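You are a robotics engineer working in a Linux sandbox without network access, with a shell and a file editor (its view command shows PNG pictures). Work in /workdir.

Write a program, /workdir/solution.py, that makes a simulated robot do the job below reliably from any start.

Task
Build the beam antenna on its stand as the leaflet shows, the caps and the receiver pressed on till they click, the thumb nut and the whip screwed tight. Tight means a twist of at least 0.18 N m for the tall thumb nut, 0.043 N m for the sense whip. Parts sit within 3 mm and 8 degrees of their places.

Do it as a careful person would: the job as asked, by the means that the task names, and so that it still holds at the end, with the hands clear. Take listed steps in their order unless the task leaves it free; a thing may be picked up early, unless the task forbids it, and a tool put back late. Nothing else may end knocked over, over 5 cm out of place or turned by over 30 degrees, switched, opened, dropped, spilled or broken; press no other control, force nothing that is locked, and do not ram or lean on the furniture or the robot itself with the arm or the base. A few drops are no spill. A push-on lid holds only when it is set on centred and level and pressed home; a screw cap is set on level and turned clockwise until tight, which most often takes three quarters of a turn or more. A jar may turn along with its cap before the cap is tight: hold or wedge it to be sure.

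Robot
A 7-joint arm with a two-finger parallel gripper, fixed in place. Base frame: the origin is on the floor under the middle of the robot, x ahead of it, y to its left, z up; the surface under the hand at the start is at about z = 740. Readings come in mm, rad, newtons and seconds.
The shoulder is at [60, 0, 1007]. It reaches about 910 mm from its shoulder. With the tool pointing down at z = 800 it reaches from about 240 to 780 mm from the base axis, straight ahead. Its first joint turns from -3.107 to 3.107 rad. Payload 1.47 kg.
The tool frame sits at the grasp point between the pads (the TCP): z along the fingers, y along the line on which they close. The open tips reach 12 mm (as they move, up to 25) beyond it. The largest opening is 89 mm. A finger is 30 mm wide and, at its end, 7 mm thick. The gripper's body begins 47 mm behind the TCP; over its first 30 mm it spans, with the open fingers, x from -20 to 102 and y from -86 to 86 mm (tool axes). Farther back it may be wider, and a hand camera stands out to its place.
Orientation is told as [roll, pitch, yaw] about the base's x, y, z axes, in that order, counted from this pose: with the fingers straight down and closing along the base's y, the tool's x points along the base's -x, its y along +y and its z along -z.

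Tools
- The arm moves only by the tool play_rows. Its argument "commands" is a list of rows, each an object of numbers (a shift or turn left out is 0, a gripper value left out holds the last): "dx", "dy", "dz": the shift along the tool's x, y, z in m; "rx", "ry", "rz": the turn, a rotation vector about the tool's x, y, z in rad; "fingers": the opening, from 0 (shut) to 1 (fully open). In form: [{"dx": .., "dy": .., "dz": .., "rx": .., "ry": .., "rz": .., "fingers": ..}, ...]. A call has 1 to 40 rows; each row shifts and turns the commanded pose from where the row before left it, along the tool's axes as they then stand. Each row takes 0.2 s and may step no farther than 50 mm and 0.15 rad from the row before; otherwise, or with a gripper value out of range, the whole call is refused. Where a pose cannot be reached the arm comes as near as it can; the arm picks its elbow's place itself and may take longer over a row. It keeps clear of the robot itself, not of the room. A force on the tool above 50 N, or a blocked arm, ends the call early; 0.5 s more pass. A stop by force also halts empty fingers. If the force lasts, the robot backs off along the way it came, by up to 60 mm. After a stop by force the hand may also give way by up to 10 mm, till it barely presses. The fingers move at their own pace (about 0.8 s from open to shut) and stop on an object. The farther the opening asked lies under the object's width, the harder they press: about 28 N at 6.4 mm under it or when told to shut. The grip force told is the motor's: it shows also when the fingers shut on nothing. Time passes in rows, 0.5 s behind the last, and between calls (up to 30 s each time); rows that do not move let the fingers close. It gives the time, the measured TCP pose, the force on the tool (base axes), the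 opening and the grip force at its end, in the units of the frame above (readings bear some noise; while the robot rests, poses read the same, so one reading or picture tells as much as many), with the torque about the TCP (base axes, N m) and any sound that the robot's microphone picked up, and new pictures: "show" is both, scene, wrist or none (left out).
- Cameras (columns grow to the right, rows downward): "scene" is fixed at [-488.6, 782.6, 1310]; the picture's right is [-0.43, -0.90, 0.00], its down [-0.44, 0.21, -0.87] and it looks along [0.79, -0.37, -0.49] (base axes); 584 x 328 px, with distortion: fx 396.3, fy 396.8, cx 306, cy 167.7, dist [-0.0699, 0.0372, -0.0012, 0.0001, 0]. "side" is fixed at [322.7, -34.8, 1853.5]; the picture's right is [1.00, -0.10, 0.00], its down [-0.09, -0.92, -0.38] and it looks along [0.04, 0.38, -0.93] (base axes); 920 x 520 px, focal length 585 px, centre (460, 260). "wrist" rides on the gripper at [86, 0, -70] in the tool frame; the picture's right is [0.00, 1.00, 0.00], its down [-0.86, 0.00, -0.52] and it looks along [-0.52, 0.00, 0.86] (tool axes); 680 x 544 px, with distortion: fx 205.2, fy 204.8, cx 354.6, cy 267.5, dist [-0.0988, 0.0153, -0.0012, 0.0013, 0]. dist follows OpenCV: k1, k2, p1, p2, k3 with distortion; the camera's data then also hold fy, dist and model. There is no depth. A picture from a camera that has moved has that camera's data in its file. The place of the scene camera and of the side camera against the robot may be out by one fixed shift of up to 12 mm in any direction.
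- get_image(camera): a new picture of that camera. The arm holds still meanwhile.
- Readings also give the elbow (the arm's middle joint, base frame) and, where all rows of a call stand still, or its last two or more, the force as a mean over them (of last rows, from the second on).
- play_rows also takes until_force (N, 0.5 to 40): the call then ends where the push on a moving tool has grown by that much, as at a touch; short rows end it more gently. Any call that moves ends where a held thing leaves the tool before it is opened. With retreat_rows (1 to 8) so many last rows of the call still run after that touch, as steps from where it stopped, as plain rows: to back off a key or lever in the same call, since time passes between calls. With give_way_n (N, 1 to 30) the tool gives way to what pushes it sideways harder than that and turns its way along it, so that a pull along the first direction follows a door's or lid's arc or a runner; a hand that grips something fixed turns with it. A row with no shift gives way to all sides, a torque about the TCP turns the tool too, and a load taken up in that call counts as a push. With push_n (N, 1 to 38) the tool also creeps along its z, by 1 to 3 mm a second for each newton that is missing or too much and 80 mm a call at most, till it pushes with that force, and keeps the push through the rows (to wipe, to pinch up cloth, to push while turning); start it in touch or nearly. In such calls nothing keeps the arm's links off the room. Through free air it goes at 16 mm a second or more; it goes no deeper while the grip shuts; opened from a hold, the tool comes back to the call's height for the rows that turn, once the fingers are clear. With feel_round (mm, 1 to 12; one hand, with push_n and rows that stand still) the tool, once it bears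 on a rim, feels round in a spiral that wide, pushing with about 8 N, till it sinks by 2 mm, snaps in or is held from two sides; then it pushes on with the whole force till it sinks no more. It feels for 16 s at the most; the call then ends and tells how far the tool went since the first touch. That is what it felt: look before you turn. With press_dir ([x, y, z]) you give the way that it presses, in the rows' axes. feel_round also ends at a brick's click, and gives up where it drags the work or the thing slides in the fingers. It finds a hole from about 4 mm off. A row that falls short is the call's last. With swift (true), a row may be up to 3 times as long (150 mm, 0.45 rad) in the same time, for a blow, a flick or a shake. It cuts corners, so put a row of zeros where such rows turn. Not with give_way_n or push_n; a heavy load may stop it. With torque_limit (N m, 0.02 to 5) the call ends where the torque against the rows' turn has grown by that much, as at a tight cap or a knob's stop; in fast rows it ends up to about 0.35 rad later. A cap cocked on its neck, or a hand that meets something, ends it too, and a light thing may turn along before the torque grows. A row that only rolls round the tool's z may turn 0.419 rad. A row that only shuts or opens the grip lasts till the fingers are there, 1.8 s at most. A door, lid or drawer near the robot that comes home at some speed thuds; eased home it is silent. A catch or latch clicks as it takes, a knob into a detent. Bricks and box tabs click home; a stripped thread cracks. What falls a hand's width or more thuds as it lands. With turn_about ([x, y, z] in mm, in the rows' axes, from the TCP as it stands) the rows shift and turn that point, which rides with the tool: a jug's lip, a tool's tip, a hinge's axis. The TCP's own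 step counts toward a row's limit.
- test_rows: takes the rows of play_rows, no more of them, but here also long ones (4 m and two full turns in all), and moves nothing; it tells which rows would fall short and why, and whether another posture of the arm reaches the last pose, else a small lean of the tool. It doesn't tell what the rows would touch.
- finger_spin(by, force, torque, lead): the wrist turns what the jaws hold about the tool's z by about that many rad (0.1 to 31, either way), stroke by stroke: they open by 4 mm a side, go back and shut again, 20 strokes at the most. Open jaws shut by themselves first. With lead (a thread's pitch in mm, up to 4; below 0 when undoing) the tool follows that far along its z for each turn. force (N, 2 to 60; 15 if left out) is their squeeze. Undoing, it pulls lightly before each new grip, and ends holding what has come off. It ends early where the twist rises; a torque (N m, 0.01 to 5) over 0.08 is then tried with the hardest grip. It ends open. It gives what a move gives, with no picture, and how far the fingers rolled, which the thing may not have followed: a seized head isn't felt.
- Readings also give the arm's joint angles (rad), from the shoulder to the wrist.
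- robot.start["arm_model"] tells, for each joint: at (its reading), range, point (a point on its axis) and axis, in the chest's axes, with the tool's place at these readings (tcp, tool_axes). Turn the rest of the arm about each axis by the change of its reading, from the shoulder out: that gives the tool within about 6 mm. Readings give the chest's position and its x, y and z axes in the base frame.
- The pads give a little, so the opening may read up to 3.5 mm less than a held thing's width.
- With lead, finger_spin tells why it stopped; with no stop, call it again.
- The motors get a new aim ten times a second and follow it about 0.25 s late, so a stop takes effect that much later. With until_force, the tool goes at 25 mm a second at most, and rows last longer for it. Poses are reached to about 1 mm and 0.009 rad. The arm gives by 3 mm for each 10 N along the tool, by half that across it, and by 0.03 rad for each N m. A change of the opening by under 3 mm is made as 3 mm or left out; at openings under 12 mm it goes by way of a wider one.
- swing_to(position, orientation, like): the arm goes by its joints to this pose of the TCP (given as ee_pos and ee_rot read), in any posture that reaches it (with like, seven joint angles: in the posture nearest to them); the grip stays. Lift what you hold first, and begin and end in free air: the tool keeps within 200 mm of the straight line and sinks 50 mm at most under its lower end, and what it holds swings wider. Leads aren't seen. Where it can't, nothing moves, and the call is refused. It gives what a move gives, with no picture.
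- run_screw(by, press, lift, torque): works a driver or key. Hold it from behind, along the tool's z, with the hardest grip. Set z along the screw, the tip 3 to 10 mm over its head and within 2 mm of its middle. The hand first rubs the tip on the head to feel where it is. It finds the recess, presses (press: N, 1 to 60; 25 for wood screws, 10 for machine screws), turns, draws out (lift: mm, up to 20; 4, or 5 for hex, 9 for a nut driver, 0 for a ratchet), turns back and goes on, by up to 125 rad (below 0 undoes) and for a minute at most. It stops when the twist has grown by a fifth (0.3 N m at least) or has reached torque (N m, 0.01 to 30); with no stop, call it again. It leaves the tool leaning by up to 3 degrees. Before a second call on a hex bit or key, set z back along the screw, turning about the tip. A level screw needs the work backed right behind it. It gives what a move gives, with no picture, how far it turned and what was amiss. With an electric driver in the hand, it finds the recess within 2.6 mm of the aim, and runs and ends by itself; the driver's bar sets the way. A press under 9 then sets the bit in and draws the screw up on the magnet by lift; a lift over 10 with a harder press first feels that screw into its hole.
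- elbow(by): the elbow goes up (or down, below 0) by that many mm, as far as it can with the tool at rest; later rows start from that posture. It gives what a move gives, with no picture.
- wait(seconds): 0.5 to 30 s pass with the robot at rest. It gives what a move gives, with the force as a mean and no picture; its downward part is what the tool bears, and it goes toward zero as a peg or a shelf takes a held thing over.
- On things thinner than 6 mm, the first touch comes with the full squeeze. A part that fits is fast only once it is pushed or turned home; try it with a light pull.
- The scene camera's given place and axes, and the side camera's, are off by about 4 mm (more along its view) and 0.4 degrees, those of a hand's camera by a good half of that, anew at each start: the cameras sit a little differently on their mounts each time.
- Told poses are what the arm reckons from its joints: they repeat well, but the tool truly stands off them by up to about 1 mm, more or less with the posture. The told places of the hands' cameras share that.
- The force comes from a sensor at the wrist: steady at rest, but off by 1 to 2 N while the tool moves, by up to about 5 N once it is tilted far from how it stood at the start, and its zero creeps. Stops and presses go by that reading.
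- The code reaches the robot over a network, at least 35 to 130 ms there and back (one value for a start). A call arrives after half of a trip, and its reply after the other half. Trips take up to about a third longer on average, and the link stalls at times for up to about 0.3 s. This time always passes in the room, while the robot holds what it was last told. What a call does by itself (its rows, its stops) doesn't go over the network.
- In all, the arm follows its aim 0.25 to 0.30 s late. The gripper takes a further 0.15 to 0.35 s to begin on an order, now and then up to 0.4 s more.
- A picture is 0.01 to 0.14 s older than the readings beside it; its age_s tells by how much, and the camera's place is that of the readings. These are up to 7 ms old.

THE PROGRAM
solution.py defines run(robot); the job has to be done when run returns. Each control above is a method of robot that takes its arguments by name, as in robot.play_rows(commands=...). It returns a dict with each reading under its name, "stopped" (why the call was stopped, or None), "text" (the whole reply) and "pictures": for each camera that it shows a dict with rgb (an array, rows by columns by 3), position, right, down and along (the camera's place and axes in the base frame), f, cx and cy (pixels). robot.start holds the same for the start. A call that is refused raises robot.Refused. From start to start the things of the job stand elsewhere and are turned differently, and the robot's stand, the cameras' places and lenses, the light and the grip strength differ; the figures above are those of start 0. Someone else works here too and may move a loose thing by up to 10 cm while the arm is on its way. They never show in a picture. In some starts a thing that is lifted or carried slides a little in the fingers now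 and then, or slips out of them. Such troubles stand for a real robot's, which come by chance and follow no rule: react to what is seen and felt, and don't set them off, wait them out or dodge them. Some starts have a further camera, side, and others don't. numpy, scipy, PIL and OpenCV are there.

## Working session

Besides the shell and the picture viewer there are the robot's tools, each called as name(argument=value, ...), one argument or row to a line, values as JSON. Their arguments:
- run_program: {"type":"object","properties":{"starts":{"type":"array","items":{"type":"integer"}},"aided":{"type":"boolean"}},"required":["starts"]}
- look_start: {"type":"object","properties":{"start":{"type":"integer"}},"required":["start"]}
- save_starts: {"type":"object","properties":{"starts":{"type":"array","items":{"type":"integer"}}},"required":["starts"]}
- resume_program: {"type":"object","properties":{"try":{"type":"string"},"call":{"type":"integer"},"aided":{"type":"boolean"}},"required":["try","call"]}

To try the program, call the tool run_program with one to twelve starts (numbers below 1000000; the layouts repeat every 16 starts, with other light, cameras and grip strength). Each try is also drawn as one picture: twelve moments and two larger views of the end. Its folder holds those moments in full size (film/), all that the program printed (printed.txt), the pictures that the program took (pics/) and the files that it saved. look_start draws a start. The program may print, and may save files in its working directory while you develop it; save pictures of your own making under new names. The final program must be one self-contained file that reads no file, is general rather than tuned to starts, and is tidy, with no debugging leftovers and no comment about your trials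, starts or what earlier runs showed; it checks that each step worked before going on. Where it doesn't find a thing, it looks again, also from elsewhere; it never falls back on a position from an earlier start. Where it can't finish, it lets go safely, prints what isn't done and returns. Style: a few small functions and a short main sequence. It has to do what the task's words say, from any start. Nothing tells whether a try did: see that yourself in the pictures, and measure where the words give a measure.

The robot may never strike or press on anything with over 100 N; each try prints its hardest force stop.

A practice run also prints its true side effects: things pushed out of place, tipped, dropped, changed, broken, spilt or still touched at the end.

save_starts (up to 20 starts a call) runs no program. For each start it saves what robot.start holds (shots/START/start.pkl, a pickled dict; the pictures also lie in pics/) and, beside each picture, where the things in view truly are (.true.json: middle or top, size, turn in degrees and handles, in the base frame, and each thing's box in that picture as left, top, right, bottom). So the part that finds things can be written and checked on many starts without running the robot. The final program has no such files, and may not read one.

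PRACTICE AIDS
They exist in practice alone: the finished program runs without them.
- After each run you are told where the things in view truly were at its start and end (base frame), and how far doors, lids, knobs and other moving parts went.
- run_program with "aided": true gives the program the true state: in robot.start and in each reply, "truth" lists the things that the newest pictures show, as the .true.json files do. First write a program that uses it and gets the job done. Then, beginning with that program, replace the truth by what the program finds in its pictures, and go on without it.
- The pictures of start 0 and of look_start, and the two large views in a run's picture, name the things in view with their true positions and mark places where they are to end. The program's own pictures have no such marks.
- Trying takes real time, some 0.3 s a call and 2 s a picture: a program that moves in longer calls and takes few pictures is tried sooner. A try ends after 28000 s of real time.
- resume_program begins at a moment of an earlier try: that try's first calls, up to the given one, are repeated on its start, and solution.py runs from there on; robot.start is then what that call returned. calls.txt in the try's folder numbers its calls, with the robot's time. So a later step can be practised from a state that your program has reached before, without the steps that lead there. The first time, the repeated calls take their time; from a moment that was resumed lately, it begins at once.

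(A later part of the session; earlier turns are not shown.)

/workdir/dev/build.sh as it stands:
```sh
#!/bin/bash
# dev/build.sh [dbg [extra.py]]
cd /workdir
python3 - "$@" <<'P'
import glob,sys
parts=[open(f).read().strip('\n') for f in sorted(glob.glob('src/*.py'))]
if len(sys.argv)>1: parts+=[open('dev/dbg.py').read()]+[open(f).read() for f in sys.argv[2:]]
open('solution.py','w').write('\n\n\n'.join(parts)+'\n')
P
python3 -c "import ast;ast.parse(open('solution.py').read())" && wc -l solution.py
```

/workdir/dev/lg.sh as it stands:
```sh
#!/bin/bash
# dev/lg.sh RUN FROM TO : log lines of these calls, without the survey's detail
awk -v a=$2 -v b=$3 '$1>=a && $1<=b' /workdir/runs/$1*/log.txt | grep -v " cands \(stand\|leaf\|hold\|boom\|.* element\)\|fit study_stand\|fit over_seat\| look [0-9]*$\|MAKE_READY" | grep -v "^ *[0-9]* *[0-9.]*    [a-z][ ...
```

```bash
cd /workdir; dev/lg.sh 047_start94 540 600 | cut -c1-170; python3 /tmp/ins.py 046 | tail -20; python3 /tmp/ins2.py 046 | tail -30;  dev/lg.sh 046_start84 20 60 | cut -c1-170 | grep -v ' \. '; dev/lg.sh 046_start94 36 56 | cut -c1-190
```

```text
549 PRESS
550 . play_ n1 o24 [523.8 84.2 844.2] y-0.3 t0.1 F [0.  0.3 0.2] o 24.1 0.1
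551 . play_ n1 [523.8 84.2 849.8] y-0.3 t0.1 F [ 0.2  0.3 -0.1] o 24.1 0.0
552 . play_ n1 o0 [523.9 84.2 850.0] y-0.3 t0.1 F [ 0.   0.3 -0.1] o 15.9 27.4
553 . play_ n1 [524.1 84.2 849.9] y-0.3 t0.2 F [-0.2  0.2  1.8] o 15.9 28.3
554 . play_ n1 [523.6 84.0 849.9] y-0.3 t0.3 F [0.9 0.8 2.3] o 15.9 28.5
555 . play_ n1 [523.7 84.0 849.8] y-0.3 t0.3 F [-0.5  0.3  4.3] o 15.9 28.2
556 . play_ n1 [523.7 83.9 849.8] y-0.3 t0.3 F [0.2 0.8 5.7] o 15.9 27.6
557 . play_ n1 [523.6 83.9 849.8] y-0.3 t0.3 F [ 1.1 -0.2  5.4] o 15.9 28.5
558 . play_ n1 [523.5 84.0 849.7] y-0.3 t0.3 F [ 0.4 -0.4  7.2] o 15.9 27.8
559 . play_ n1 [523.4 84.1 849.7] y-0.3 t0.4 F [1.2 0.1 8.2] o 15.9 28.0
560 . play_ n1 [523.4 84.1 849.7] y-0.3 t0.4 F [1.2 0.2 8.4] o 15.9 28.0
561 . play_ n1 [523.6 84.1 848.7] y-0.3 t0.5 F [1.5 0.  8.6] o 15.9 28.2 heard: snap
562 . play_ n2 [523.7 84.1 848.7] y-0.3 t0.3 F [ 3.3  1.3 -0.1] o 15.9 28.2
562 RELEASE
563 . play_ n1 o24 [523.4 84.0 848.2] y-0.3 t0.3 F [-0.1  0.4  0. ] o 24.1 0.2
564 . play_ n2 [524.0 84.2 894.2] y-0.3 t0.2 F [-0.2  0.1  0.1] o 24.1 0.0
564 INSPECT cap[523.0 83.8 820.2] y-90.1 t0.1
565 . play_ n1 look [524.0 84.2 893.9] y-0.3 t0.3 F [-0.3  0.4 -0.1] o 24.1 0.0
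565 fit inspect stand 0.64 [522.8 40.0 740.0] y-90.0 t0.1 moved [-0.15  0.12 -0.02] turned 0.1 
565 fit inspect cap 0.45 [522.8 83.8 819.4] y-90.0 t0.3 moved [ 0.01 -0.07 -0.63] turned 0.3 
   in  abs [-0.7 -0.7  0.   0.5  0.7] rel [-0.7 -0.7 -0.2  0.4  0.6] 046_start95
      top [-0.7 -0.7 -0.6 -0.3 -0.2 -0.1  0.1  0.1  0.2  0.4  0.5  0.7]
nut tries [12]
   in  abs [5.3 6.  6.2 6.7 6.9] rel [5.3 6.  6.3 6.7 6.9] 046_start92
      top [5.3 6.  6.1 6.1 6.1 6.2 6.3 6.3 6.5 6.6 6.7 6.9]
element tries [71  1]
   in  abs [-0.3 -0.1  0.2  0.7  1. ] rel [-0.4 -0.3  0.1  0.7  1.1] 046_start95
      top [0.6 0.6 0.6 0.7 0.7 0.7 0.7 0.7 0.7 0.8 0.8 0.9 0.9 1. ]
   out abs [10.8 10.8 10.8 10.8 10.8] rel [11.1 11.1 11.1 11.1 11.1]
cap tries [71  1]
   in  abs [0.3 0.6 1.2 1.9 2.6] rel [-0.3  0.3  1.2  1.8  2.1] 046_start89
      top [1.6 1.7 1.7 1.7 1.8 1.8 1.9 2.  2.  2.  2.1 2.1 2.5 2.6]
   out abs [5.4 5.4 5.4 5.4 5.4] rel [5.3 5.3 5.3 5.3 5.3]
receiver tries [10  0  1  0  0  0  0  0  0  0  0  0  0  1]
   in  abs [1.3 1.4 1.8 3.8 4.7] rel [1.1 1.1 1.7 3.5 4.6] 046_start94
      top [1.3 1.4 1.5 1.6 1.6 1.7 1.8 2.1 2.3 3.7 3.8 4.7]
   out abs [4.8 5.5 7.7 8.  8. ] rel [4.3 5.2 7.6 7.9 7.9]
whip tries [12]
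   in  abs [2.4 2.7 3.2 3.4 3.5] rel [2.3 2.4 2.9 3.2 3.4] 046_start89
      top [2.4 2.7 2.9 2.9 3.2 3.2 3.2 3.2 3.3 3.3 3.4 3.5]
1.7 046_start95 snap at 0.2 inhand dz 0.1 0.41 [-0.6  0.1  0.1]
1.8 046_start84 snap at 0.5 inhand dz 0.7 0.24 [-0.2  0.5  0.3]
1.8 046_start86 snap at 0.5 inhand dz 0.6 0.29 [0.  0.6 0.9]
1.9 046_start88 snap at 0.9 inhand dz 0.8 0.18 [-1.1 -0.5  3.3]
2.0 046_start86 snap at 0.7 inhand dz 0.5 0.28 [0.6 0.  0.6]
2.0 046_start89 snap at 1.4 inhand dz 0.5 0.17 [ 0.5 -0.4 -0.2]
2.0 046_start92 snap at 0.7 inhand dz 0.8 0.32 [-0.1  0.6  0.7]
2.1 046_start87 snap at 0.8 inhand dz 0.4 0.34 [ 0.  -0.3  1.1]
2.1 046_start93 snap at 0.9 inhand dz 0.9 0.51 [0.6 0.4 0.9]
2.5 046_start93 snap at 1.2 inhand dz 1.1 0.24 [0.4 0.2 1.1]
2.6 046_start89 snap at 1.5 inhand dz 1.3 0.28 [0.9 0.6 2.7]
1.7 046_start90 seen at 0.8 0.61 inhand dz 0.3 [0.5 0.1 0. ] standmv [0.08 0.29 0.  ]
3.8 046_start92 seen at 1.6 0.51 inhand dz 1.1 [ 0.2 -0.2 -0.6] standmv [0.32 0.33 0.28]
1.3 046_start85 seen at 1.1 0.53 inhand dz -0.2 [2.4 1.1 1.1] standmv [-0.69 -0.27  0.16]
1.4 046_start86 seen at 0.2 0.44 inhand dz -0.2 [-0.1  0.   1.1] standmv [ 0.02  0.29 -0.1 ]
1.5 046_start91 seen at 1.3 0.58 inhand dz -0.1 [ 0.  -0.6  1.2] standmv [-0.89  0.92  0.27]
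1.6 046_start84 seen at 1.2 0.57 inhand dz 0.2 [0.3 0.8 1. ] standmv [-0.68 -0.25  0.33]
1.6 046_start93 seen at 1.1 0.52 inhand dz 1.4 [3.2 2.3 0.5] standmv [ 0.35 -0.61  0.46]
1.7 046_start90 seen at 0.8 0.61 inhand dz 0.3 [0.5 0.1 0. ] standmv [0.08 0.29 0.  ]
1.8 046_start87 seen at 1.3 0.57 inhand dz -0.4 [1.1 0.9 0.6] standmv [-0.5  -0.38 -0.26]
2.1 046_start88 seen at 1.4 0.66 inhand dz 0.6 [2.8 0.  1.5] standmv [-0.22 -0.21  0.47]
2.3 046_start89 seen at 1.2 0.62 inhand dz 0.8 [-0.1 -0.4  0.1] standmv [-0.14 -0.35  0.34]
3.7 046_start95 seen at 1.9 0.51 inhand dz 0.9 [-2.9  0.2  0.3] standmv [-0.69  0.3   0.49]
3.8 046_start92 seen at 1.6 0.51 inhand dz 1.1 [ 0.2 -0.2 -0.6] standmv [0.32 0.33 0.28]
4.7 046_start94 seen at 1.4 0.60 inhand dz 1.0 [0.8 1.4 0. ] standmv [-0.87 -0.22  0.09]
20 fit refit boom 0.81 [391.0 68.8 740.2] y95.0 t0.5 moved [-0.07 -0.08  0.02] turned 0.2 
20 fit refit leaflet 0.81 [665.6 48.8 740.3] y-96.4 t0.1 moved [-1.34  0.64 -0.08] turned 0.1 
20 fit refit holder 0.65 [552.7 395.0 739.7] y-89.7 t0.2 moved [-1.29  0.   -0.3 ] turned 0.3 
20 fit refit cap 0.82 [294.1 496.0 739.8] y-0.0 t0.0 moved [-0.81 -0.49 -0.12] turned 0.0 
20 fit refit cap 0.86 [439.9 310.7 739.8] y0.0 t0.0 moved [-0.74 -0.41 -0.19] turned 0.0 
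20 fit refit cap 0.85 [568.2 187.0 739.7] y0.0 t0.0 moved [-1.45 -0.69 -0.16] turned 0.0 
20 fit refit cap 0.80 [521.5 183.7 739.8] y90.0 t0.0 moved [-0.69 -0.71 -0.07] turned 0.0 
20 fit refit cap 0.82 [316.9 -7.6 739.9] y180.0 t0.0 moved [-0.13 -0.39 -0.04] turned 0.0 
20 fit refit blue element 0.77 [532.4 -123.3 739.9] y142.3 t0.2 moved [-0.02  0.07  0.11] turned 0.1 
20 fit refit green element 0.82 [525.3 -339.6 739.7] y16.4 t0.0 moved [ 0.06  0.07 -0.21] turned 0.0 
20 fit refit red element 0.79 [301.0 -432.1 740.5] y26.0 t0.0 moved [ 0.01 -0.01 -0.06] turned 0.0 
20 fit refit cap 0.74 [294.3 315.2 739.9] y0.0 t0.0 moved [-0.45 -0.37 -0.05] turned 0.0 
20 fit refit whip 0.80 [485.7 511.0 748.2] y130.0 t93.0 moved [-1.3  -0.29 -0.18] turned 0.1 
20 fit refit yellow element 0.78 [434.9 -319.9 740.0] y165.2 t0.0 moved [-0.   -0.   -0.04] turned 0.0 
20 fit refit purple element 0.71 [320.2 -120.4 740.0] y173.5 t0.1 moved [-0.08 -0.01 -0.07] turned 0.1 
20 fit refit orange element 0.77 [698.1 -267.2 740.1] y100.2 t0.1 moved [ 0.03 -0.06 -0.14] turned 0.0 
20 fit refit receiver 0.65 [522.0 267.4 755.7] y-122.5 t90.0 moved [-1.13 -0.15 -0.26] turned 0.2 
20 fit refit thumb nut 0.29 [339.8 147.0 747.3] y-134.4 t78.1 moved [ 0.53 -0.05  0.01] turned 1.8 
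20 fit refit stand 0.55 [522.4 39.9 739.7] y-90.0 t0.2 moved [-0.06 -0.02 -0.07] turned 0.1 
20 LAY_OUT
20 RESTAGE whip[485.7 511.0 748.2] y130.0 t93.0
20 GRASP whip[485.7 511.0 748.2] y130.0 t93.0
25 LOCATE whip[485.7 511.0 748.2] y130.0 t93.0
26 search whip 0.63 [485.8 510.1 748.3] y130.6 t93.1 moved [ 0.12 -0.9   0.05]
29 plan width 10.3 grip [0.0 21.3 41.8] y90.0 t100.5 target [442.0 418.0 748.5] y90.0 t93.0
29 CARRY
34 fit carry whip 0.36 [442.1 418.1 760.4] y90.2 t93.0 moved [ 0.03  0.09 -0.09] turned 0.1 
35 RELEASE
37 RESTAGE whip[442.0 418.0 748.5] y90.0 t93.0
37 GRASP whip[442.0 418.0 748.5] y90.0 t93.0
41 LOCATE whip[442.0 418.0 748.5] y90.0 t93.0
42 search whip 0.63 [438.7 416.1 748.5] y93.6 t93.0 moved [-3.28 -1.9   0.05]
42 SETBACK there is no way to take the whip
42 LET_GO
43 SURVEY
43 LOOK_ROUND
55 LOOK_CLOSELY
36 . play_ n2 [409.8 448.8 832.8] y149.7 t48.0 F [-0.5 -0.4  0. ] o 24.1 0.0
36 RESTAGE receiver[528.4 452.6 759.4] y10.0 t90.0
36 GRASP receiver[528.4 452.6 759.4] y10.0 t90.0
37 . play_ n3 [409.8 448.6 920.3] y149.7 t48.0 F [-0.8 -0.7  0.1] o 24.1 0.0
38 . play_ n1 o58 [409.5 449.6 919.8] y149.7 t48.0 F [-0.6 -0.6 -0.3] o 58.0 0.0
39 . swing [530.7 438.8 895.9] y100.0 t0.3 F [-0.3  0.  -0.1] o 58.0 0.1 [ 0.73  0.67  0.02  1.3  -0.01  1.18 -0.99]
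40 . play_ n3 [531.6 438.5 820.1] y100.0 t0.0 F [ 0.3  0.1 -0.2] o 58.0 0.0
40 LOCATE receiver[528.4 452.6 759.4] y10.0 t90.0
41 . play_ n1 look [531.4 438.3 820.1] y100.0 t0.0 F [0.1 0.  0.1] o 58.0 0.1
41 search receiver 0.54 [528.3 452.2 759.5] y9.6 t90.2 moved [-0.05 -0.41  0.04]
42 . play_ n1 [531.4 438.4 820.1] y99.5 t0.0 F [0.1 0.1 0.1] o 58.0 0.0
43 . play_ n9 F4 [530.9 438.2 774.5] y99.5 t0.0 F [-0.2 -0.1  0.2] o 58.0 0.0
44 . play_ n1 o0 [530.8 438.2 774.8] y99.5 t0.0 F [ 0.2 -0.1  0.2] o 44.1 26.7
44 plan width 44 grip [-0.0 15.4 14.2] y-90.0 t90.0 target [460.0 358.0 756.0] y-60.0 t90.0
44 CARRY
45 . play_ n5 [530.7 438.4 906.2] y99.5 t0.0 F [ 0.3  0.2 -0.6] o 44.1 27.3
46 . swing [493.5 398.0 911.4] y65.1 t0.2 F [ 0.1  0.  -0.4] o 44.1 27.6 [ 0.71  0.44  0.04  1.61 -0.02  1.08 -0.38]
47 . swing [447.9 350.6 906.6] y30.2 t0.2 F [ 0.3  0.  -0.2] o 44.1 27.2 [ 0.76  0.24 -0.03  1.93  0.01  0.98  0.2 ]
48 . play_ n5 [449.1 351.7 786.6] y30.2 t0.3 F [-0.4  0.1  6.5] o 44.1 27.6
49 . play_ n1 look [449.1 351.7 786.7] y30.2 t0.3 F [-0.4  0.   6.4] o 44.1 28.0
49 fit carry receiver 0.09 [462.2 359.2 767.9] y-59.8 t90.0 moved [ 0.83  0.29 -3.49] turned 0.1 
50 . play_ n8 F3 [448.6 351.2 786.8] y30.2 t0.1 F [0.6 0.4 1.8] o 44.1 27.7 stopped in row 3: the force on the tool changed by as much as was aske
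51 . play_ n10 F3 [448.0 351.1 786.7] y30.3 t0.1 F [ 0.1 -0.1  1. ] o 44.1 27.9 stopped in row 3: the force on the tool changed by as much as was aske
51 SETBACK the receiver met something on its way down
51 LET_GO
52 . play_ n4 [448.0 350.4 907.0] y30.3 t0.1 F [ 0.6  0.1 -0.7] o 44.1 27.5
53 . swing [493.8 397.6 911.7] y64.9 t0.0 F [ 0.  -0.1 -0.5] o 44.1 27.6 [ 0.72  0.44  0.02  1.61 -0.01  1.09 -0.38]
54 . swing [530.8 438.2 906.5] y99.5 t0.0 F [ 0.4  0.2 -0.5] o 44.1 28.0 [ 0.73  0.65  0.02  1.29 -0.02  1.19 -0.98]
55 . play_ n34 F3 [531.1 438.1 790.7] y99.4 t0.0 F [0.1 0.  0.5] o 44.1 28.1 stopped in row 32: the force on the tool changed by as much as was ask
56 . play_ n9 F3 [531.2 438.1 790.7] y99.4 t0.0 F [0.2 0.  0.8] o 44.1 28.1 stopped in row 3: the force on the tool changed by as much as was aske
56 RELEASE
```

```bash
cd /workdir; dev/build.sh; cp solution.py bak/solution_clean_v3.py; python3 /tmp/unused.py; awk 'length>120' solution.py; dev/build.sh dbg
```

```text
1505 solution.py
unused top ['run']
stored never read []
long make_ready 29
1601 solution.py
```

run_program(
  starts=[96,97,98,99,100,101,102,103,104,105,106,107],
)

```text
start 96: the program ran to its end; ended at 1396 s after 712 calls; force stops 0; side effects: none; picture: runs/048_start96/film.png
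truly, at the start (base frame, mm): antenna boom middle [298.0, 303.0, 759.0], turned 140.0 degrees; blue antenna element middle [842.0, 338.0, 747.0], turned 47.0 degrees; red antenna element middle [537.0, 80.0, 747.0], turned 77.0 degrees; orange antenna element middle [598.0, 211.0, 747.0], turned 46.0 degrees; yellow antenna element middle [619.0, 133.0, 747.0], turned 45.0 degrees; green antenna element middle [740.0, 178.0, 747.0], turned -106.0 degrees; purple antenna element middle [628.0, 342.0, 747.0], turned -71.0 degrees; tall thumb nut middle [269.0, 614.0, 751.0], turned -128.0 degrees; push cap middle [100.0, 777.0, 747.0], turned 60.0 degrees; push cap middle [101.0, 712.0, 747.0], turned 67.0 degrees; push cap middle [6.0, 534.0, 747.0], turned -44.0 degrees; push cap middle [347.0, 686.0, 747.0], turned 165.0 degrees; push cap middle [186.0, 605.0, 747.0], turned 64.0 degrees; push cap middle [242.0, 499.0, 747.0], turned 162.0 degrees; signal receiver middle [273.0, 432.0, 756.0], turned -162.0 degrees; sense whip middle [332.0, 611.0, 747.0], turned -154.0 degrees
truly, at the end (base frame, mm): antenna boom middle [435.0, 445.0, 809.0], turned -45.0 degrees; blue antenna element middle [341.0, 540.0, 813.0], turned 135.0 degrees; red antenna element middle [378.0, 503.0, 813.0], turned 135.0 degrees; orange antenna element middle [416.0, 465.0, 813.0], turned 135.0 degrees; yellow antenna element middle [478.0, 402.0, 813.0], turned 135.0 degrees; green antenna element middle [524.0, 356.0, 813.0], turned -45.0 degrees; purple antenna element middle [571.0, 309.0, 813.0], turned -45.0 degrees; tall thumb nut middle [447.0, 433.0, 823.0], turned 16.0 degrees; push cap middle [341.0, 540.0, 828.0], turned 90.0 degrees; push cap middle [478.0, 402.0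, 828.0], turned -67.0 degrees; push cap middle [378.0, 502.0, 828.0], turned -45.0 degrees; push cap middle [571.0, 309.0, 828.0], turned 15.0 degrees; push cap middle [416.0, 465.0, 828.0], turned 16.0 degrees; push cap middle [524.0, 355.0, 828.0], turned 71.0 degrees; signal receiver middle [303.0, 578.0, 831.0], turned -45.0 degrees; sense whip middle [297.0, 585.0, 875.0], turned -96.0 degrees
Starting the step anew: [call 338 carry step 6] stopped in row 5: the held thing left the tool; the commanded pose is now the measured one
Starting the step anew: [call 513 carry step 11] the cap does not sit right in the fingers
The antenna is built.
calls 712 looks 103 sim 1396s real 2022s cpu 152s

start 97: the program ran to its end; ended at 1547 s after 703 calls; force stops 0; side effects: none; picture: runs/048_start97/film.png
truly, at the start (base frame, mm): antenna boom middle [343.0, 107.0, 759.0], turned -91.0 degrees; blue antenna element middle [508.0, -281.0, 747.0], turned -180.0 degrees; red antenna element middle [277.0, -250.0, 747.0], turned 170.0 degrees; orange antenna element middle [388.0, -24.0, 747.0], turned -1.0 degrees; yellow antenna element middle [593.0, -312.0, 747.0], turned -140.0 degrees; green antenna element middle [549.0, -103.0, 747.0], turned -63.0 degrees; purple antenna element middle [390.0, -250.0, 747.0], turned -18.0 degrees; tall thumb nut middle [423.0, 131.0, 751.0], turned -83.0 degrees; push cap middle [516.0, 228.0, 747.0], turned 87.0 degrees; push cap middle [285.0, 91.0, 747.0], turned -78.0 degrees; push cap middle [390.0, 280.0, 747.0], turned -149.0 degrees; push cap middle [525.0, 296.0, 747.0], turned 83.0 degrees; push cap middle [448.0, 282.0, 747.0], turned -142.0 degrees; push cap middle [726.0, 323.0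, 747.0], turned -9.0 degrees; signal receiver middle [483.0, 519.0, 756.0], turned 52.0 degrees; sense whip middle [303.0, 363.0, 747.0], turned 159.0 degrees
truly, at the end (base frame, mm): antenna boom middle [523.0, 56.0, 809.0], turned -90.0 degrees; blue antenna element middle [523.0, 190.0, 813.0], turned 90.0 degrees; red antenna element middle [523.0, 137.0, 813.0], turned -90.0 degrees; orange antenna element middle [523.0, 84.0, 813.0], turned 90.0 degrees; yellow antenna element middle [523.0, -4.0, 813.0], turned -90.0 degrees; green antenna element middle [523.0, -70.0, 813.0], turned -90.0 degrees; purple antenna element middle [523.0, -136.0, 813.0], turned 90.0 degrees; tall thumb nut middle [523.0, 40.0, 823.0], turned -128.0 degrees; push cap middle [523.0, -70.0, 828.0], turned -168.0 degrees; push cap middle [523.0, -136.0, 828.0], turned -153.0 degrees; push cap middle [523.0, 137.0, 828.0], turned -122.0 degrees; push cap middle [523.0, 84.0, 828.0], turned -7.0 degrees; push cap middle [523.0, -4.0, 828.0], turned -171.0 degrees; push cap middle [761.0, 304.0, 748.0], turned -9.0 degrees; signal receiver middle [483.0, 519.0, 756.0], turned 52.0 degrees; sense whip middle [440.0, 418.0, 769.0], turned -44.0 degrees
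Starting the step anew: [call 29 carry step 0] the held thing left the tool; the commanded pose is now the measured one
Starting the step anew: [call 109 carry step 0] the held thing left the tool; the commanded pose is now the measured one
Starting the step anew: [call 536 mount_next step 13] there is no way to take the cap
Starting the step anew: [call 555 mount_next step 13] there is no way to take the cap
Starting the step anew: [call 574 mount_next step 13] there is no way to take the cap
Starting the step anew: [call 592 mount_next step 13] there is no way to take the cap
Starting the step anew: [call 610 mount_next step 13] there is no way to take the cap
Starting the step anew: [call 629 mount_next step 13] there is no way to take the cap
Starting the step anew: [call 647 mount_next step 13] there is no way to take the cap
Starting the step anew: [call 665 mount_next step 13] there is no way to take the cap
Starting the step anew: [call 684 mount_next step 13] there is no way to take the cap
Starting the step anew: [call 702 mount_next step 13] there is no way to take the cap
Not mounted: cap, receiver, whip
calls 703 looks 161 sim 1547s real 2257s cpu 316s

start 98: the program ran to its end; ended at 1507 s after 679 calls; force stops 0; side effects: none; picture: runs/048_start98/film.png
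truly, at the start (base frame, mm): antenna boom middle [308.0, -55.0, 759.0], turned -94.0 degrees; blue antenna element middle [469.0, -472.0, 747.0], turned -9.0 degrees; red antenna element middle [389.0, -517.0, 747.0], turned -13.0 degrees; orange antenna element middle [569.0, -203.0, 747.0], turned -109.0 degrees; yellow antenna element middle [417.0, -163.0, 747.0], turned -6.0 degrees; green antenna element middle [629.0, -373.0, 747.0], turned 5.0 degrees; purple antenna element middle [371.0, -335.0, 747.0], turned 93.0 degrees; tall thumb nut middle [632.0, 80.0, 751.0], turned 82.0 degrees; push cap middle [477.0, 313.0, 747.0], turned 34.0 degrees; push cap middle [472.0, 155.0, 747.0], turned -61.0 degrees; push cap middle [372.0, 217.0, 747.0], turned -128.0 degrees; push cap middle [676.0, 152.0, 747.0], turned -52.0 degrees; push cap middle [507.0, 41.0, 747.0], turned 180.0 degrees; push cap middle [360.0, 61.0, 747.0], turned -151.0 degrees; signal receiver middle [396.0, 336.0, 756.0], turned -98.0 degrees; sense whip middle [712.0, 228.0, 747.0], turned -31.0 degrees
truly, at the end (base frame, mm): antenna boom middle [523.0, -44.0, 809.0], turned -90.0 degrees; blue antenna element middle [523.0, 90.0, 813.0], turned 90.0 degrees; red antenna element middle [523.0, 37.0, 813.0], turned 90.0 degrees; orange antenna element middle [523.0, -16.0, 813.0], turned 90.0 degrees; yellow antenna element middle [523.0, -104.0, 813.0], turned 90.0 degrees; green antenna element middle [524.0, -170.0, 813.0], turned 90.0 degrees; purple antenna element middle [524.0, -236.0, 813.0], turned 90.0 degrees; tall thumb nut middle [523.0, -60.0, 823.0], turned 130.0 degrees; push cap middle [523.0, 90.0, 828.0], turned 34.0 degrees; push cap middle [523.0, -170.0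, 828.0], turned 104.0 degrees; push cap middle [523.0, 37.0, 828.0], turned -127.0 degrees; push cap middle [523.0, -104.0, 828.0], turned -67.0 degrees; push cap middle [523.0, -16.0, 828.0], turned 150.0 degrees; push cap middle [523.0, -236.0, 828.0], turned 119.0 degrees; signal receiver middle [523.0, 144.0, 831.0], turned -89.0 degrees; sense whip middle [523.0, 153.0, 875.0], turned -117.0 degrees
Starting the step anew: [call 112 carry step 0] stopped in row 5: the held thing left the tool; the commanded pose is now the measured one
Starting the step anew: [call 155 carry step 0] stopped in row 5: the held thing left the tool; the commanded pose is now the measured one
Starting the step anew: [call 301 grasp step 4] there is no way to take the orange element
The antenna is built.
calls 679 looks 117 sim 1507s real 2304s cpu 338s

start 99: the program ran to its end; ended at 1458 s after 751 calls; force stops 0; side effects: none; picture: runs/048_start99/film.png
truly, at the start (base frame, mm): antenna boom middle [316.0, 240.0, 759.0], turned -44.0 degrees; blue antenna element middle [691.0, 176.0, 747.0], turned -14.0 degrees; red antenna element middle [524.0, -32.0, 747.0], turned -134.0 degrees; orange antenna element middle [526.0, 222.0, 747.0], turned 3.0 degrees; yellow antenna element middle [383.0, 87.0, 747.0], turned 66.0 degrees; green antenna element middle [465.0, 157.0, 747.0], turned 39.0 degrees; purple antenna element middle [672.0, -18.0, 747.0], turned 82.0 degrees; tall thumb nut middle [139.0, 344.0, 751.0], turned -167.0 degrees; push cap middle [356.0, 557.0, 747.0], turned 32.0 degrees; push cap middle [148.0, 736.0, 747.0], turned -10.0 degrees; push cap middle [-3.0, 465.0, 747.0], turned 73.0 degrees; push cap middle [307.0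, 595.0, 747.0], turned 117.0 degrees; push cap middle [296.0, 537.0, 747.0], turned -129.0 degrees; push cap middle [380.0, 463.0, 747.0], turned -96.0 degrees; signal receiver middle [91.0, 601.0, 756.0], turned 94.0 degrees; sense whip middle [148.0, 526.0, 747.0], turned 25.0 degrees
truly, at the end (base frame, mm): antenna boom middle [436.0, 375.0, 809.0], turned -44.0 degrees; blue antenna element middle [340.0, 468.0, 813.0], turned -44.0 degrees; red antenna element middle [378.0, 431.0, 813.0], turned -44.0 degrees; orange antenna element middle [416.0, 394.0, 813.0], turned -44.0 degrees; yellow antenna element middle [479.0, 333.0, 813.0], turned 136.0 degrees; green antenna element middle [526.0, 287.0, 813.0], turned 136.0 degrees; purple antenna element middle [573.0, 241.0, 813.0], turned 136.0 degrees; tall thumb nut middle [447.0, 363.0, 823.0], turned -162.0 degrees; push cap middle [526.0, 287.0, 828.0], turned -12.0 degrees; push cap middle [378.0, 431.0, 828.0], turned 78.0 degrees; push cap middle [340.0, 468.0, 828.0], turned 74.0 degrees; push cap middle [416.0, 394.0, 828.0], turned 118.0 degrees; push cap middle [479.0, 333.0, 828.0], turned -113.0 degrees; push cap middle [573.0, 241.0, 828.0], turned 173.0 degrees; signal receiver middle [301.0, 506.0, 831.0], turned -44.0 degrees; sense whip middle [294.0, 512.0, 875.0], turned 35.0 degrees
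Starting the step anew: [call 76 carry step 0] the held thing left the tool; the commanded pose is now the measured one
Starting the step anew: [call 518 grasp step 12] there is no way to take the cap
Starting the step anew: [call 555 carry step 12] stopped in row 5: the held thing left the tool; the commanded pose is now the measured one
The antenna is built.
calls 751 looks 115 sim 1458s real 2155s cpu 166s

start 100: the program ran to its end; ended at 1304 s after 657 calls; force stops 0; side effects: none; picture: runs/048_start100/film.png
truly, at the start (base frame, mm): antenna boom middle [393.0, 53.0, 759.0], turned 95.0 degrees; blue antenna element middle [533.0, -123.0, 747.0], turned 142.0 degrees; red antenna element middle [302.0, -432.0, 747.0], turned 26.0 degrees; orange antenna element middle [699.0, -267.0, 747.0], turned -80.0 degrees; yellow antenna element middle [435.0, -320.0, 747.0], turned -15.0 degrees; green antenna element middle [526.0, -340.0, 747.0], turned 16.0 degrees; purple antenna element middle [321.0, -120.0, 747.0], turned -7.0 degrees; tall thumb nut middle [325.0, 157.0, 751.0], turned -63.0 degrees; push cap middle [294.0, 496.0, 747.0], turned -42.0 degrees; push cap middle [317.0, -8.0, 747.0], turned -73.0 degrees; push cap middle [522.0, 184.0, 747.0], turned -22.0 degrees; push cap middle [440.0, 311.0, 747.0], turned -2.0 degrees; push cap middle [569.0, 188.0, 747.0], turned 37.0 degrees; push cap middle [294.0, 315.0, 747.0], turned 172.0 degrees; signal receiver middle [510.0, 275.0, 756.0], turned -123.0 degrees; sense whip middle [508.0, 529.0, 747.0], turned 40.0 degrees
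truly, at the end (base frame, mm): antenna boom middle [523.0, 56.0, 809.0], turned -90.0 degrees; blue antenna element middle [523.0, 190.0, 813.0], turned -90.0 degrees; red antenna element middle [523.0, 137.0, 813.0], turned 90.0 degrees; orange antenna element middle [523.0, 84.0, 813.0], turned -90.0 degrees; yellow antenna element middle [523.0, -4.0, 813.0], turned 90.0 degrees; green antenna element middle [524.0, -70.0, 813.0], turned 90.0 degrees; purple antenna element middle [524.0, -136.0, 813.0], turned 90.0 degrees; tall thumb nut middle [523.0, 40.0, 823.0], turned 20.0 degrees; push cap middle [523.0, 190.0, 828.0], turned -42.0 degrees; push cap middle [523.0, -70.0, 828.0], turned -43.0 degrees; push cap middle [523.0, -4.0, 828.0], turned 63.0 degrees; push cap middle [523.0, 84.0, 828.0], turned -17.0 degrees; push cap middle [524.0, -136.0, 828.0], turned 38.0 degrees; push cap middle [523.0, 137.0, 828.0], turned -159.0 degrees; signal receiver middle [523.0, 244.0, 831.0], turned -89.0 degrees; sense whip middle [523.0, 253.0, 875.0], turned 77.0 degrees
Starting the step anew: [call 102 carry step 0] the cap does not sit right in the fingers
Starting the step anew: [call 174 grasp step 0] the fingers missed the blue element
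The antenna is built.
calls 657 looks 102 sim 1304s real 1914s cpu 142s

start 101: the program ran to its end; ended at 1118 s after 600 calls; force stops 0; side effects: none; picture: runs/048_start101/film.png
truly, at the start (base frame, mm): antenna boom middle [347.0, -30.0, 759.0], turned 80.0 degrees; blue antenna element middle [544.0, -191.0, 747.0], turned -92.0 degrees; red antenna element middle [309.0, -390.0, 747.0], turned 24.0 degrees; orange antenna element middle [804.0, -197.0, 747.0], turned 132.0 degrees; yellow antenna element middle [417.0, -391.0, 747.0], turned 167.0 degrees; green antenna element middle [627.0, -350.0, 747.0], turned -176.0 degrees; purple antenna element middle [521.0, -106.0, 747.0], turned 53.0 degrees; tall thumb nut middle [369.0, 472.0, 751.0], turned -85.0 degrees; push cap middle [345.0, 553.0, 747.0], turned -115.0 degrees; push cap middle [402.0, 356.0, 747.0], turned 130.0 degrees; push cap middle [557.0, 209.0, 747.0], turned 24.0 degrees; push cap middle [556.0, 287.0, 747.0], turned 101.0 degrees; push cap middle [620.0, 374.0, 747.0], turned -169.0 degrees; push cap middle [643.0, 466.0, 747.0], turned 177.0 degrees; signal receiver middle [429.0, 297.0, 758.0], turned -39.0 degrees; sense whip middle [550.0, 479.0, 747.0], turned -167.0 degrees
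truly, at the end (base frame, mm): antenna boom middle [523.0, 55.0, 809.0], turned -90.0 degrees; blue antenna element middle [525.0, 190.0, 813.0], turned 90.0 degrees; red antenna element middle [524.0, 137.0, 813.0], turned 90.0 degrees; orange antenna element middle [523.0, 84.0, 813.0], turned -90.0 degrees; yellow antenna element middle [523.0, -4.0, 813.0], turned -90.0 degrees; green antenna element middle [522.0, -70.0, 813.0], turned -90.0 degrees; purple antenna element middle [522.0, -136.0, 813.0], turned 90.0 degrees; tall thumb nut middle [523.0, 40.0, 823.0], turned 39.0 degrees; push cap middle [524.0, 189.0, 828.0], turned -115.0 degrees; push cap middle [523.0, -5.0, 828.0], turned 130.0 degrees; push cap middle [522.0, -137.0, 828.0], turned -7.0 degrees; push cap middle [522.0, -71.0, 828.0], turned 85.0 degrees; push cap middle [523.0, 83.0, 828.0], turned 175.0 degrees; push cap middle [524.0, 136.0, 828.0], turned -154.0 degrees; signal receiver middle [525.0, 243.0, 831.0], turned -90.0 degrees; sense whip middle [525.0, 252.0, 875.0], turned 145.0 degrees
The antenna is built.
calls 600 looks 72 sim 1118s real 1659s cpu 93s

start 102: the program ran to its end; ended at 1117 s after 562 calls; force stops 0; side effects: none; picture: runs/048_start102/film.png
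truly, at the start (base frame, mm): antenna boom middle [306.0, 233.0, 759.0], turned 130.0 degrees; blue antenna element middle [808.0, 297.0, 747.0], turned 52.0 degrees; red antenna element middle [611.0, 156.0, 747.0], turned -139.0 degrees; orange antenna element middle [406.0, 250.0, 747.0], turned 40.0 degrees; yellow antenna element middle [569.0, 107.0, 747.0], turned 43.0 degrees; green antenna element middle [533.0, 353.0, 747.0], turned -175.0 degrees; purple antenna element middle [676.0, 244.0, 747.0], turned -159.0 degrees; tall thumb nut middle [269.0, 703.0, 751.0], turned 65.0 degrees; push cap middle [3.0, 619.0, 747.0], turned -158.0 degrees; push cap middle [175.0, 775.0, 747.0], turned 70.0 degrees; push cap middle [476.0, 500.0, 747.0], turned -65.0 degrees; push cap middle [258.0, 390.0, 747.0], turned -150.0 degrees; push cap middle [95.0, 393.0, 747.0], turned -10.0 degrees; push cap middle [265.0, 509.0, 747.0], turned 51.0 degrees; signal receiver middle [162.0, 646.0, 760.0], turned -44.0 degrees; sense whip middle [66.0, 666.0, 747.0], turned -64.0 degrees
truly, at the end (base frame, mm): antenna boom middle [365.0, 445.0, 809.0], turned -45.0 degrees; blue antenna element middle [270.0, 539.0, 813.0], turned 135.0 degrees; red antenna element middle [308.0, 503.0, 813.0], turned -45.0 degrees; orange antenna element middle [345.0, 465.0, 813.0], turned -45.0 degrees; yellow antenna element middle [408.0, 403.0, 813.0], turned 135.0 degrees; green antenna element middle [455.0, 357.0, 813.0], turned 135.0 degrees; purple antenna element middle [502.0, 310.0, 813.0], turned 135.0 degrees; tall thumb nut middle [377.0, 434.0, 823.0], turned 139.0 degrees; push cap middle [270.0, 540.0, 828.0], turned -157.0 degrees; push cap middle [345.0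, 465.0, 828.0], turned 86.0 degrees; push cap middle [455.0, 357.0, 828.0], turned -140.0 degrees; push cap middle [408.0, 403.0, 828.0], turned 30.0 degrees; push cap middle [308.0, 502.0, 828.0], turned 21.0 degrees; push cap middle [502.0, 310.0, 828.0], turned 51.0 degrees; signal receiver middle [232.0, 578.0, 831.0], turned -45.0 degrees; sense whip middle [225.0, 584.0, 875.0], turned -177.0 degrees
The antenna is built.
calls 562 looks 70 sim 1117s real 1671s cpu 111s

start 103: the program ran to its end; ended at 1179 s after 590 calls; force stops 0; side effects: none; picture: runs/048_start103/film.png
truly, at the start (base frame, mm): antenna boom middle [338.0, 228.0, 759.0], turned -47.0 degrees; blue antenna element middle [535.0, 270.0, 747.0], turned -24.0 degrees; red antenna element middle [496.0, 132.0, 747.0], turned 42.0 degrees; orange antenna element middle [726.0, 195.0, 747.0], turned 45.0 degrees; yellow antenna element middle [798.0, 286.0, 747.0], turned 70.0 degrees; green antenna element middle [698.0, 68.0, 747.0], turned -170.0 degrees; purple antenna element middle [561.0, -24.0, 747.0], turned 91.0 degrees; tall thumb nut middle [255.0, 243.0, 751.0], turned 33.0 degrees; push cap middle [89.0, 423.0, 747.0], turned 45.0 degrees; push cap middle [260.0, 403.0, 747.0], turned -123.0 degrees; push cap middle [259.0, 482.0, 747.0], turned -132.0 degrees; push cap middle [-94.0, 607.0, 747.0], turned -43.0 degrees; push cap middle [44.0, 519.0, 747.0], turned -144.0 degrees; push cap middle [361.0, 539.0, 747.0], turned -61.0 degrees; signal receiver middle [66.0, 666.0, 760.0], turned 1.0 degrees; sense whip middle [-1.0, 591.0, 747.0], turned -176.0 degrees
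truly, at the end (base frame, mm): antenna boom middle [400.0, 410.0, 809.0], turned -45.0 degrees; blue antenna element middle [305.0, 504.0, 813.0], turned 136.0 degrees; red antenna element middle [343.0, 467.0, 813.0], turned 135.0 degrees; orange antenna element middle [381.0, 430.0, 813.0], turned 135.0 degrees; yellow antenna element middle [443.0, 368.0, 813.0], turned 135.0 degrees; green antenna element middle [490.0, 322.0, 813.0], turned -45.0 degrees; purple antenna element middle [537.0, 275.0, 813.0], turned 135.0 degrees; tall thumb nut middle [412.0, 398.0, 823.0], turned -160.0 degrees; push cap middle [380.0, 430.0, 828.0], turned 45.0 degrees; push cap middle [537.0, 275.0, 828.0], turned -93.0 degrees; push cap middle [490.0, 322.0, 828.0], turned -85.0 degrees; push cap middle [305.0, 504.0, 828.0], turned -12.0 degrees; push cap middle [343.0, 467.0, 828.0], turned -145.0 degrees; push cap middle [443.0, 368.0, 828.0], turned -68.0 degrees; signal receiver middle [266.0, 542.0, 831.0], turned -45.0 degrees; sense whip middle [260.0, 549.0, 875.0], turned -84.0 degrees
The antenna is built.
calls 590 looks 76 sim 1179s real 1757s cpu 111s

start 104: the program ran to its end; ended at 1139 s after 595 calls; force stops 0; side effects: none; picture: runs/048_start104/film.png
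truly, at the start (base frame, mm): antenna boom middle [417.0, 116.0, 759.0], turned -92.0 degrees; blue antenna element middle [638.0, -279.0, 747.0], turned -87.0 degrees; red antenna element middle [535.0, -29.0, 747.0], turned -88.0 degrees; orange antenna element middle [816.0, -124.0, 747.0], turned 98.0 degrees; yellow antenna element middle [378.0, -223.0, 747.0], turned -16.0 degrees; green antenna element middle [535.0, -140.0, 747.0], turned 164.0 degrees; purple antenna element middle [323.0, 38.0, 747.0], turned -38.0 degrees; tall thumb nut middle [574.0, 346.0, 751.0], turned -82.0 degrees; push cap middle [536.0, 619.0, 747.0], turned 146.0 degrees; push cap middle [388.0, 590.0, 747.0], turned -175.0 degrees; push cap middle [488.0, 357.0, 747.0], turned -75.0 degrees; push cap middle [454.0, 573.0, 747.0], turned 167.0 degrees; push cap middle [434.0, 407.0, 747.0], turned -147.0 degrees; push cap middle [731.0, 552.0, 747.0], turned -115.0 degrees; signal receiver middle [551.0, 269.0, 756.0], turned -105.0 degrees; sense whip middle [370.0, 534.0, 747.0], turned -4.0 degrees
truly, at the end (base frame, mm): antenna boom middle [523.0, 156.0, 809.0], turned -89.0 degrees; blue antenna element middle [522.0, 290.0, 813.0], turned -89.0 degrees; red antenna element middle [522.0, 237.0, 813.0], turned -89.0 degrees; orange antenna element middle [523.0, 184.0, 813.0], turned 91.0 degrees; yellow antenna element middle [524.0, 96.0, 813.0], turned 91.0 degrees; green antenna element middle [524.0, 30.0, 813.0], turned -89.0 degrees; purple antenna element middle [525.0, -36.0, 813.0], turned -89.0 degrees; tall thumb nut middle [523.0, 140.0, 823.0], turned -177.0 degrees; push cap middle [524.0, 96.0, 828.0], turned 163.0 degrees; push cap middle [522.0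, 290.0, 828.0], turned -174.0 degrees; push cap middle [525.0, -36.0, 828.0], turned -164.0 degrees; push cap middle [522.0, 237.0, 828.0], turned 167.0 degrees; push cap middle [524.0, 30.0, 828.0], turned -162.0 degrees; push cap middle [523.0, 184.0, 828.0], turned -54.0 degrees; signal receiver middle [521.0, 344.0, 831.0], turned -89.0 degrees; sense whip middle [521.0, 353.0, 875.0], turned -106.0 degrees
The antenna is built.
calls 595 looks 72 sim 1138s real 1658s cpu 88s

start 105: the program ran to its end; ended at 1077 s after 560 calls; force stops 0; side effects: none; picture: runs/048_start105/film.png
truly, at the start (base frame, mm): antenna boom middle [303.0, 205.0, 759.0], turned 145.0 degrees; blue antenna element middle [716.0, 45.0, 747.0], turned 53.0 degrees; red antenna element middle [549.0, -65.0, 747.0], turned 45.0 degrees; orange antenna element middle [831.0, 171.0, 747.0], turned -174.0 degrees; yellow antenna element middle [683.0, 3.0, 747.0], turned 47.0 degrees; green antenna element middle [649.0, 253.0, 747.0], turned -10.0 degrees; purple antenna element middle [626.0, -56.0, 747.0], turned 45.0 degrees; tall thumb nut middle [143.0, 487.0, 751.0], turned 163.0 degrees; push cap middle [60.0, 542.0, 747.0], turned 130.0 degrees; push cap middle [114.0, 415.0, 747.0], turned 114.0 degrees; push cap middle [45.0, 621.0, 747.0], turned 29.0 degrees; push cap middle [398.0, 410.0, 747.0], turned 31.0 degrees; push cap middle [326.0, 353.0, 747.0], turned 153.0 degrees; push cap middle [357.0, 594.0, 747.0], turned 37.0 degrees; signal receiver middle [45.0, 476.0, 756.0], turned 173.0 degrees; sense whip middle [213.0, 420.0, 747.0], turned 89.0 degrees
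truly, at the end (base frame, mm): antenna boom middle [471.0, 339.0, 809.0], turned -45.0 degrees; blue antenna element middle [377.0, 434.0, 813.0], turned 135.0 degrees; red antenna element middle [414.0, 396.0, 813.0], turned 135.0 degrees; orange antenna element middle [451.0, 358.0, 813.0], turned -45.0 degrees; yellow antenna element middle [514.0, 297.0, 813.0], turned 135.0 degrees; green antenna element middle [561.0, 250.0, 813.0], turned -45.0 degrees; purple antenna element middle [607.0, 203.0, 813.0], turned 135.0 degrees; tall thumb nut middle [483.0, 327.0, 823.0], turned 32.0 degrees; push cap middle [414.0, 396.0, 828.0], turned 130.0 degrees; push cap middle [451.0, 359.0, 828.0], turned 115.0 degrees; push cap middle [376.0, 433.0, 828.0], turned 29.0 degrees; push cap middle [561.0, 250.0, 828.0], turned -44.0 degrees; push cap middle [607.0, 204.0, 828.0], turned -102.0 degrees; push cap middle [514.0, 297.0, 828.0], turned 67.0 degrees; signal receiver middle [338.0, 472.0, 831.0], turned -45.0 degrees; sense whip middle [332.0, 478.0, 875.0], turned 154.0 degrees
The antenna is built.
calls 560 looks 70 sim 1077s real 1590s cpu 92s

start 106: the program ran to its end; ended at 1239 s after 640 calls; force stops 0; side effects: none; picture: runs/048_start106/film.png
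truly, at the start (base frame, mm): antenna boom middle [362.0, 195.0, 759.0], turned 100.0 degrees; blue antenna element middle [582.0, 18.0, 747.0], turned 76.0 degrees; red antenna element middle [464.0, 110.0, 747.0], turned 179.0 degrees; orange antenna element middle [761.0, -121.0, 747.0], turned 51.0 degrees; yellow antenna element middle [505.0, -185.0, 747.0], turned 15.0 degrees; green antenna element middle [610.0, -106.0, 747.0], turned 4.0 degrees; purple antenna element middle [419.0, -135.0, 747.0], turned 9.0 degrees; tall thumb nut middle [487.0, 606.0, 751.0], turned -99.0 degrees; push cap middle [598.0, 367.0, 747.0], turned 91.0 degrees; push cap middle [349.0, 633.0, 747.0], turned -57.0 degrees; push cap middle [361.0, 545.0, 747.0], turned 27.0 degrees; push cap middle [465.0, 293.0, 747.0], turned -17.0 degrees; push cap middle [583.0, 448.0, 747.0], turned 89.0 degrees; push cap middle [698.0, 361.0, 747.0], turned 131.0 degrees; signal receiver middle [648.0, 396.0, 756.0], turned 91.0 degrees; sense whip middle [566.0, 307.0, 747.0], turned -76.0 degrees
truly, at the end (base frame, mm): antenna boom middle [573.0, 206.0, 809.0], turned -89.0 degrees; blue antenna element middle [571.0, 340.0, 813.0], turned 91.0 degrees; red antenna element middle [572.0, 287.0, 813.0], turned 91.0 degrees; orange antenna element middle [573.0, 234.0, 813.0], turned 91.0 degrees; yellow antenna element middle [573.0, 146.0, 813.0], turned 91.0 degrees; green antenna element middle [574.0, 80.0, 813.0], turned 91.0 degrees; purple antenna element middle [575.0, 14.0, 813.0], turned 90.0 degrees; tall thumb nut middle [573.0, 190.0, 823.0], turned 82.0 degrees; push cap middle [572.0, 234.0, 828.0], turned 92.0 degrees; push cap middle [571.0, 340.0, 828.0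], turned -56.0 degrees; push cap middle [572.0, 287.0, 828.0], turned 73.0 degrees; push cap middle [575.0, 14.0, 828.0], turned 164.0 degrees; push cap middle [573.0, 146.0, 828.0], turned 29.0 degrees; push cap middle [574.0, 80.0, 828.0], turned 101.0 degrees; signal receiver middle [570.0, 394.0, 831.0], turned -89.0 degrees; sense whip middle [570.0, 403.0, 875.0], turned 49.0 degrees
The antenna is built.
calls 640 looks 82 sim 1239s real 1883s cpu 128s

start 107: the program ran to its end; ended at 1243 s after 644 calls; force stops 0; side effects: none; picture: runs/048_start107/film.png
truly, at the start (base frame, mm): antenna boom middle [371.0, 16.0, 759.0], turned -87.0 degrees; blue antenna element middle [547.0, -297.0, 747.0], turned 30.0 degrees; red antenna element middle [303.0, -263.0, 747.0], turned -7.0 degrees; orange antenna element middle [664.0, -346.0, 747.0], turned -11.0 degrees; yellow antenna element middle [436.0, -344.0, 747.0], turned -14.0 degrees; green antenna element middle [473.0, -122.0, 747.0], turned 136.0 degrees; purple antenna element middle [367.0, -298.0, 747.0], turned 0.0 degrees; tall thumb nut middle [296.0, 349.0, 751.0], turned 179.0 degrees; push cap middle [311.0, 175.0, 747.0], turned 41.0 degrees; push cap middle [452.0, 263.0, 747.0], turned 116.0 degrees; push cap middle [529.0, 164.0, 747.0], turned -71.0 degrees; push cap middle [500.0, 567.0, 747.0], turned 20.0 degrees; push cap middle [373.0, 398.0, 747.0], turned -95.0 degrees; push cap middle [423.0, 155.0, 747.0], turned 75.0 degrees; signal receiver middle [639.0, 280.0, 756.0], turned -62.0 degrees; sense whip middle [435.0, 322.0, 747.0], turned 41.0 degrees
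truly, at the end (base frame, mm): antenna boom middle [523.0, 56.0, 809.0], turned -90.0 degrees; blue antenna element middle [523.0, 190.0, 813.0], turned 90.0 degrees; red antenna element middle [523.0, 137.0, 813.0], turned 90.0 degrees; orange antenna element middle [523.0, 85.0, 813.0], turned 90.0 degrees; yellow antenna element middle [523.0, -3.0, 813.0], turned 90.0 degrees; green antenna element middle [522.0, -69.0, 813.0], turned 90.0 degrees; purple antenna element middle [522.0, -136.0, 813.0], turned 89.0 degrees; tall thumb nut middle [523.0, 40.0, 823.0], turned 170.0 degrees; push cap middle [522.0, -4.0, 828.0], turned 41.0 degrees; push cap middle [523.0, 84.0, 828.0], turned -4.0 degrees; push cap middle [522.0, -70.0, 828.0], turned -25.0 degrees; push cap middle [523.0, 137.0, 828.0], turned 47.0 degrees; push cap middle [523.0, 190.0, 828.0], turned -95.0 degrees; push cap middle [522.0, -136.0, 828.0], turned -15.0 degrees; signal receiver middle [523.0, 244.0, 831.0], turned -90.0 degrees; sense whip middle [523.0, 253.0, 875.0], turned -178.0 degrees
Starting the step anew: [call 571 carry step 15] the held thing left the tool; the commanded pose is now the measured one
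The antenna is built.
calls 644 looks 86 sim 1243s real 1864s cpu 114s
```

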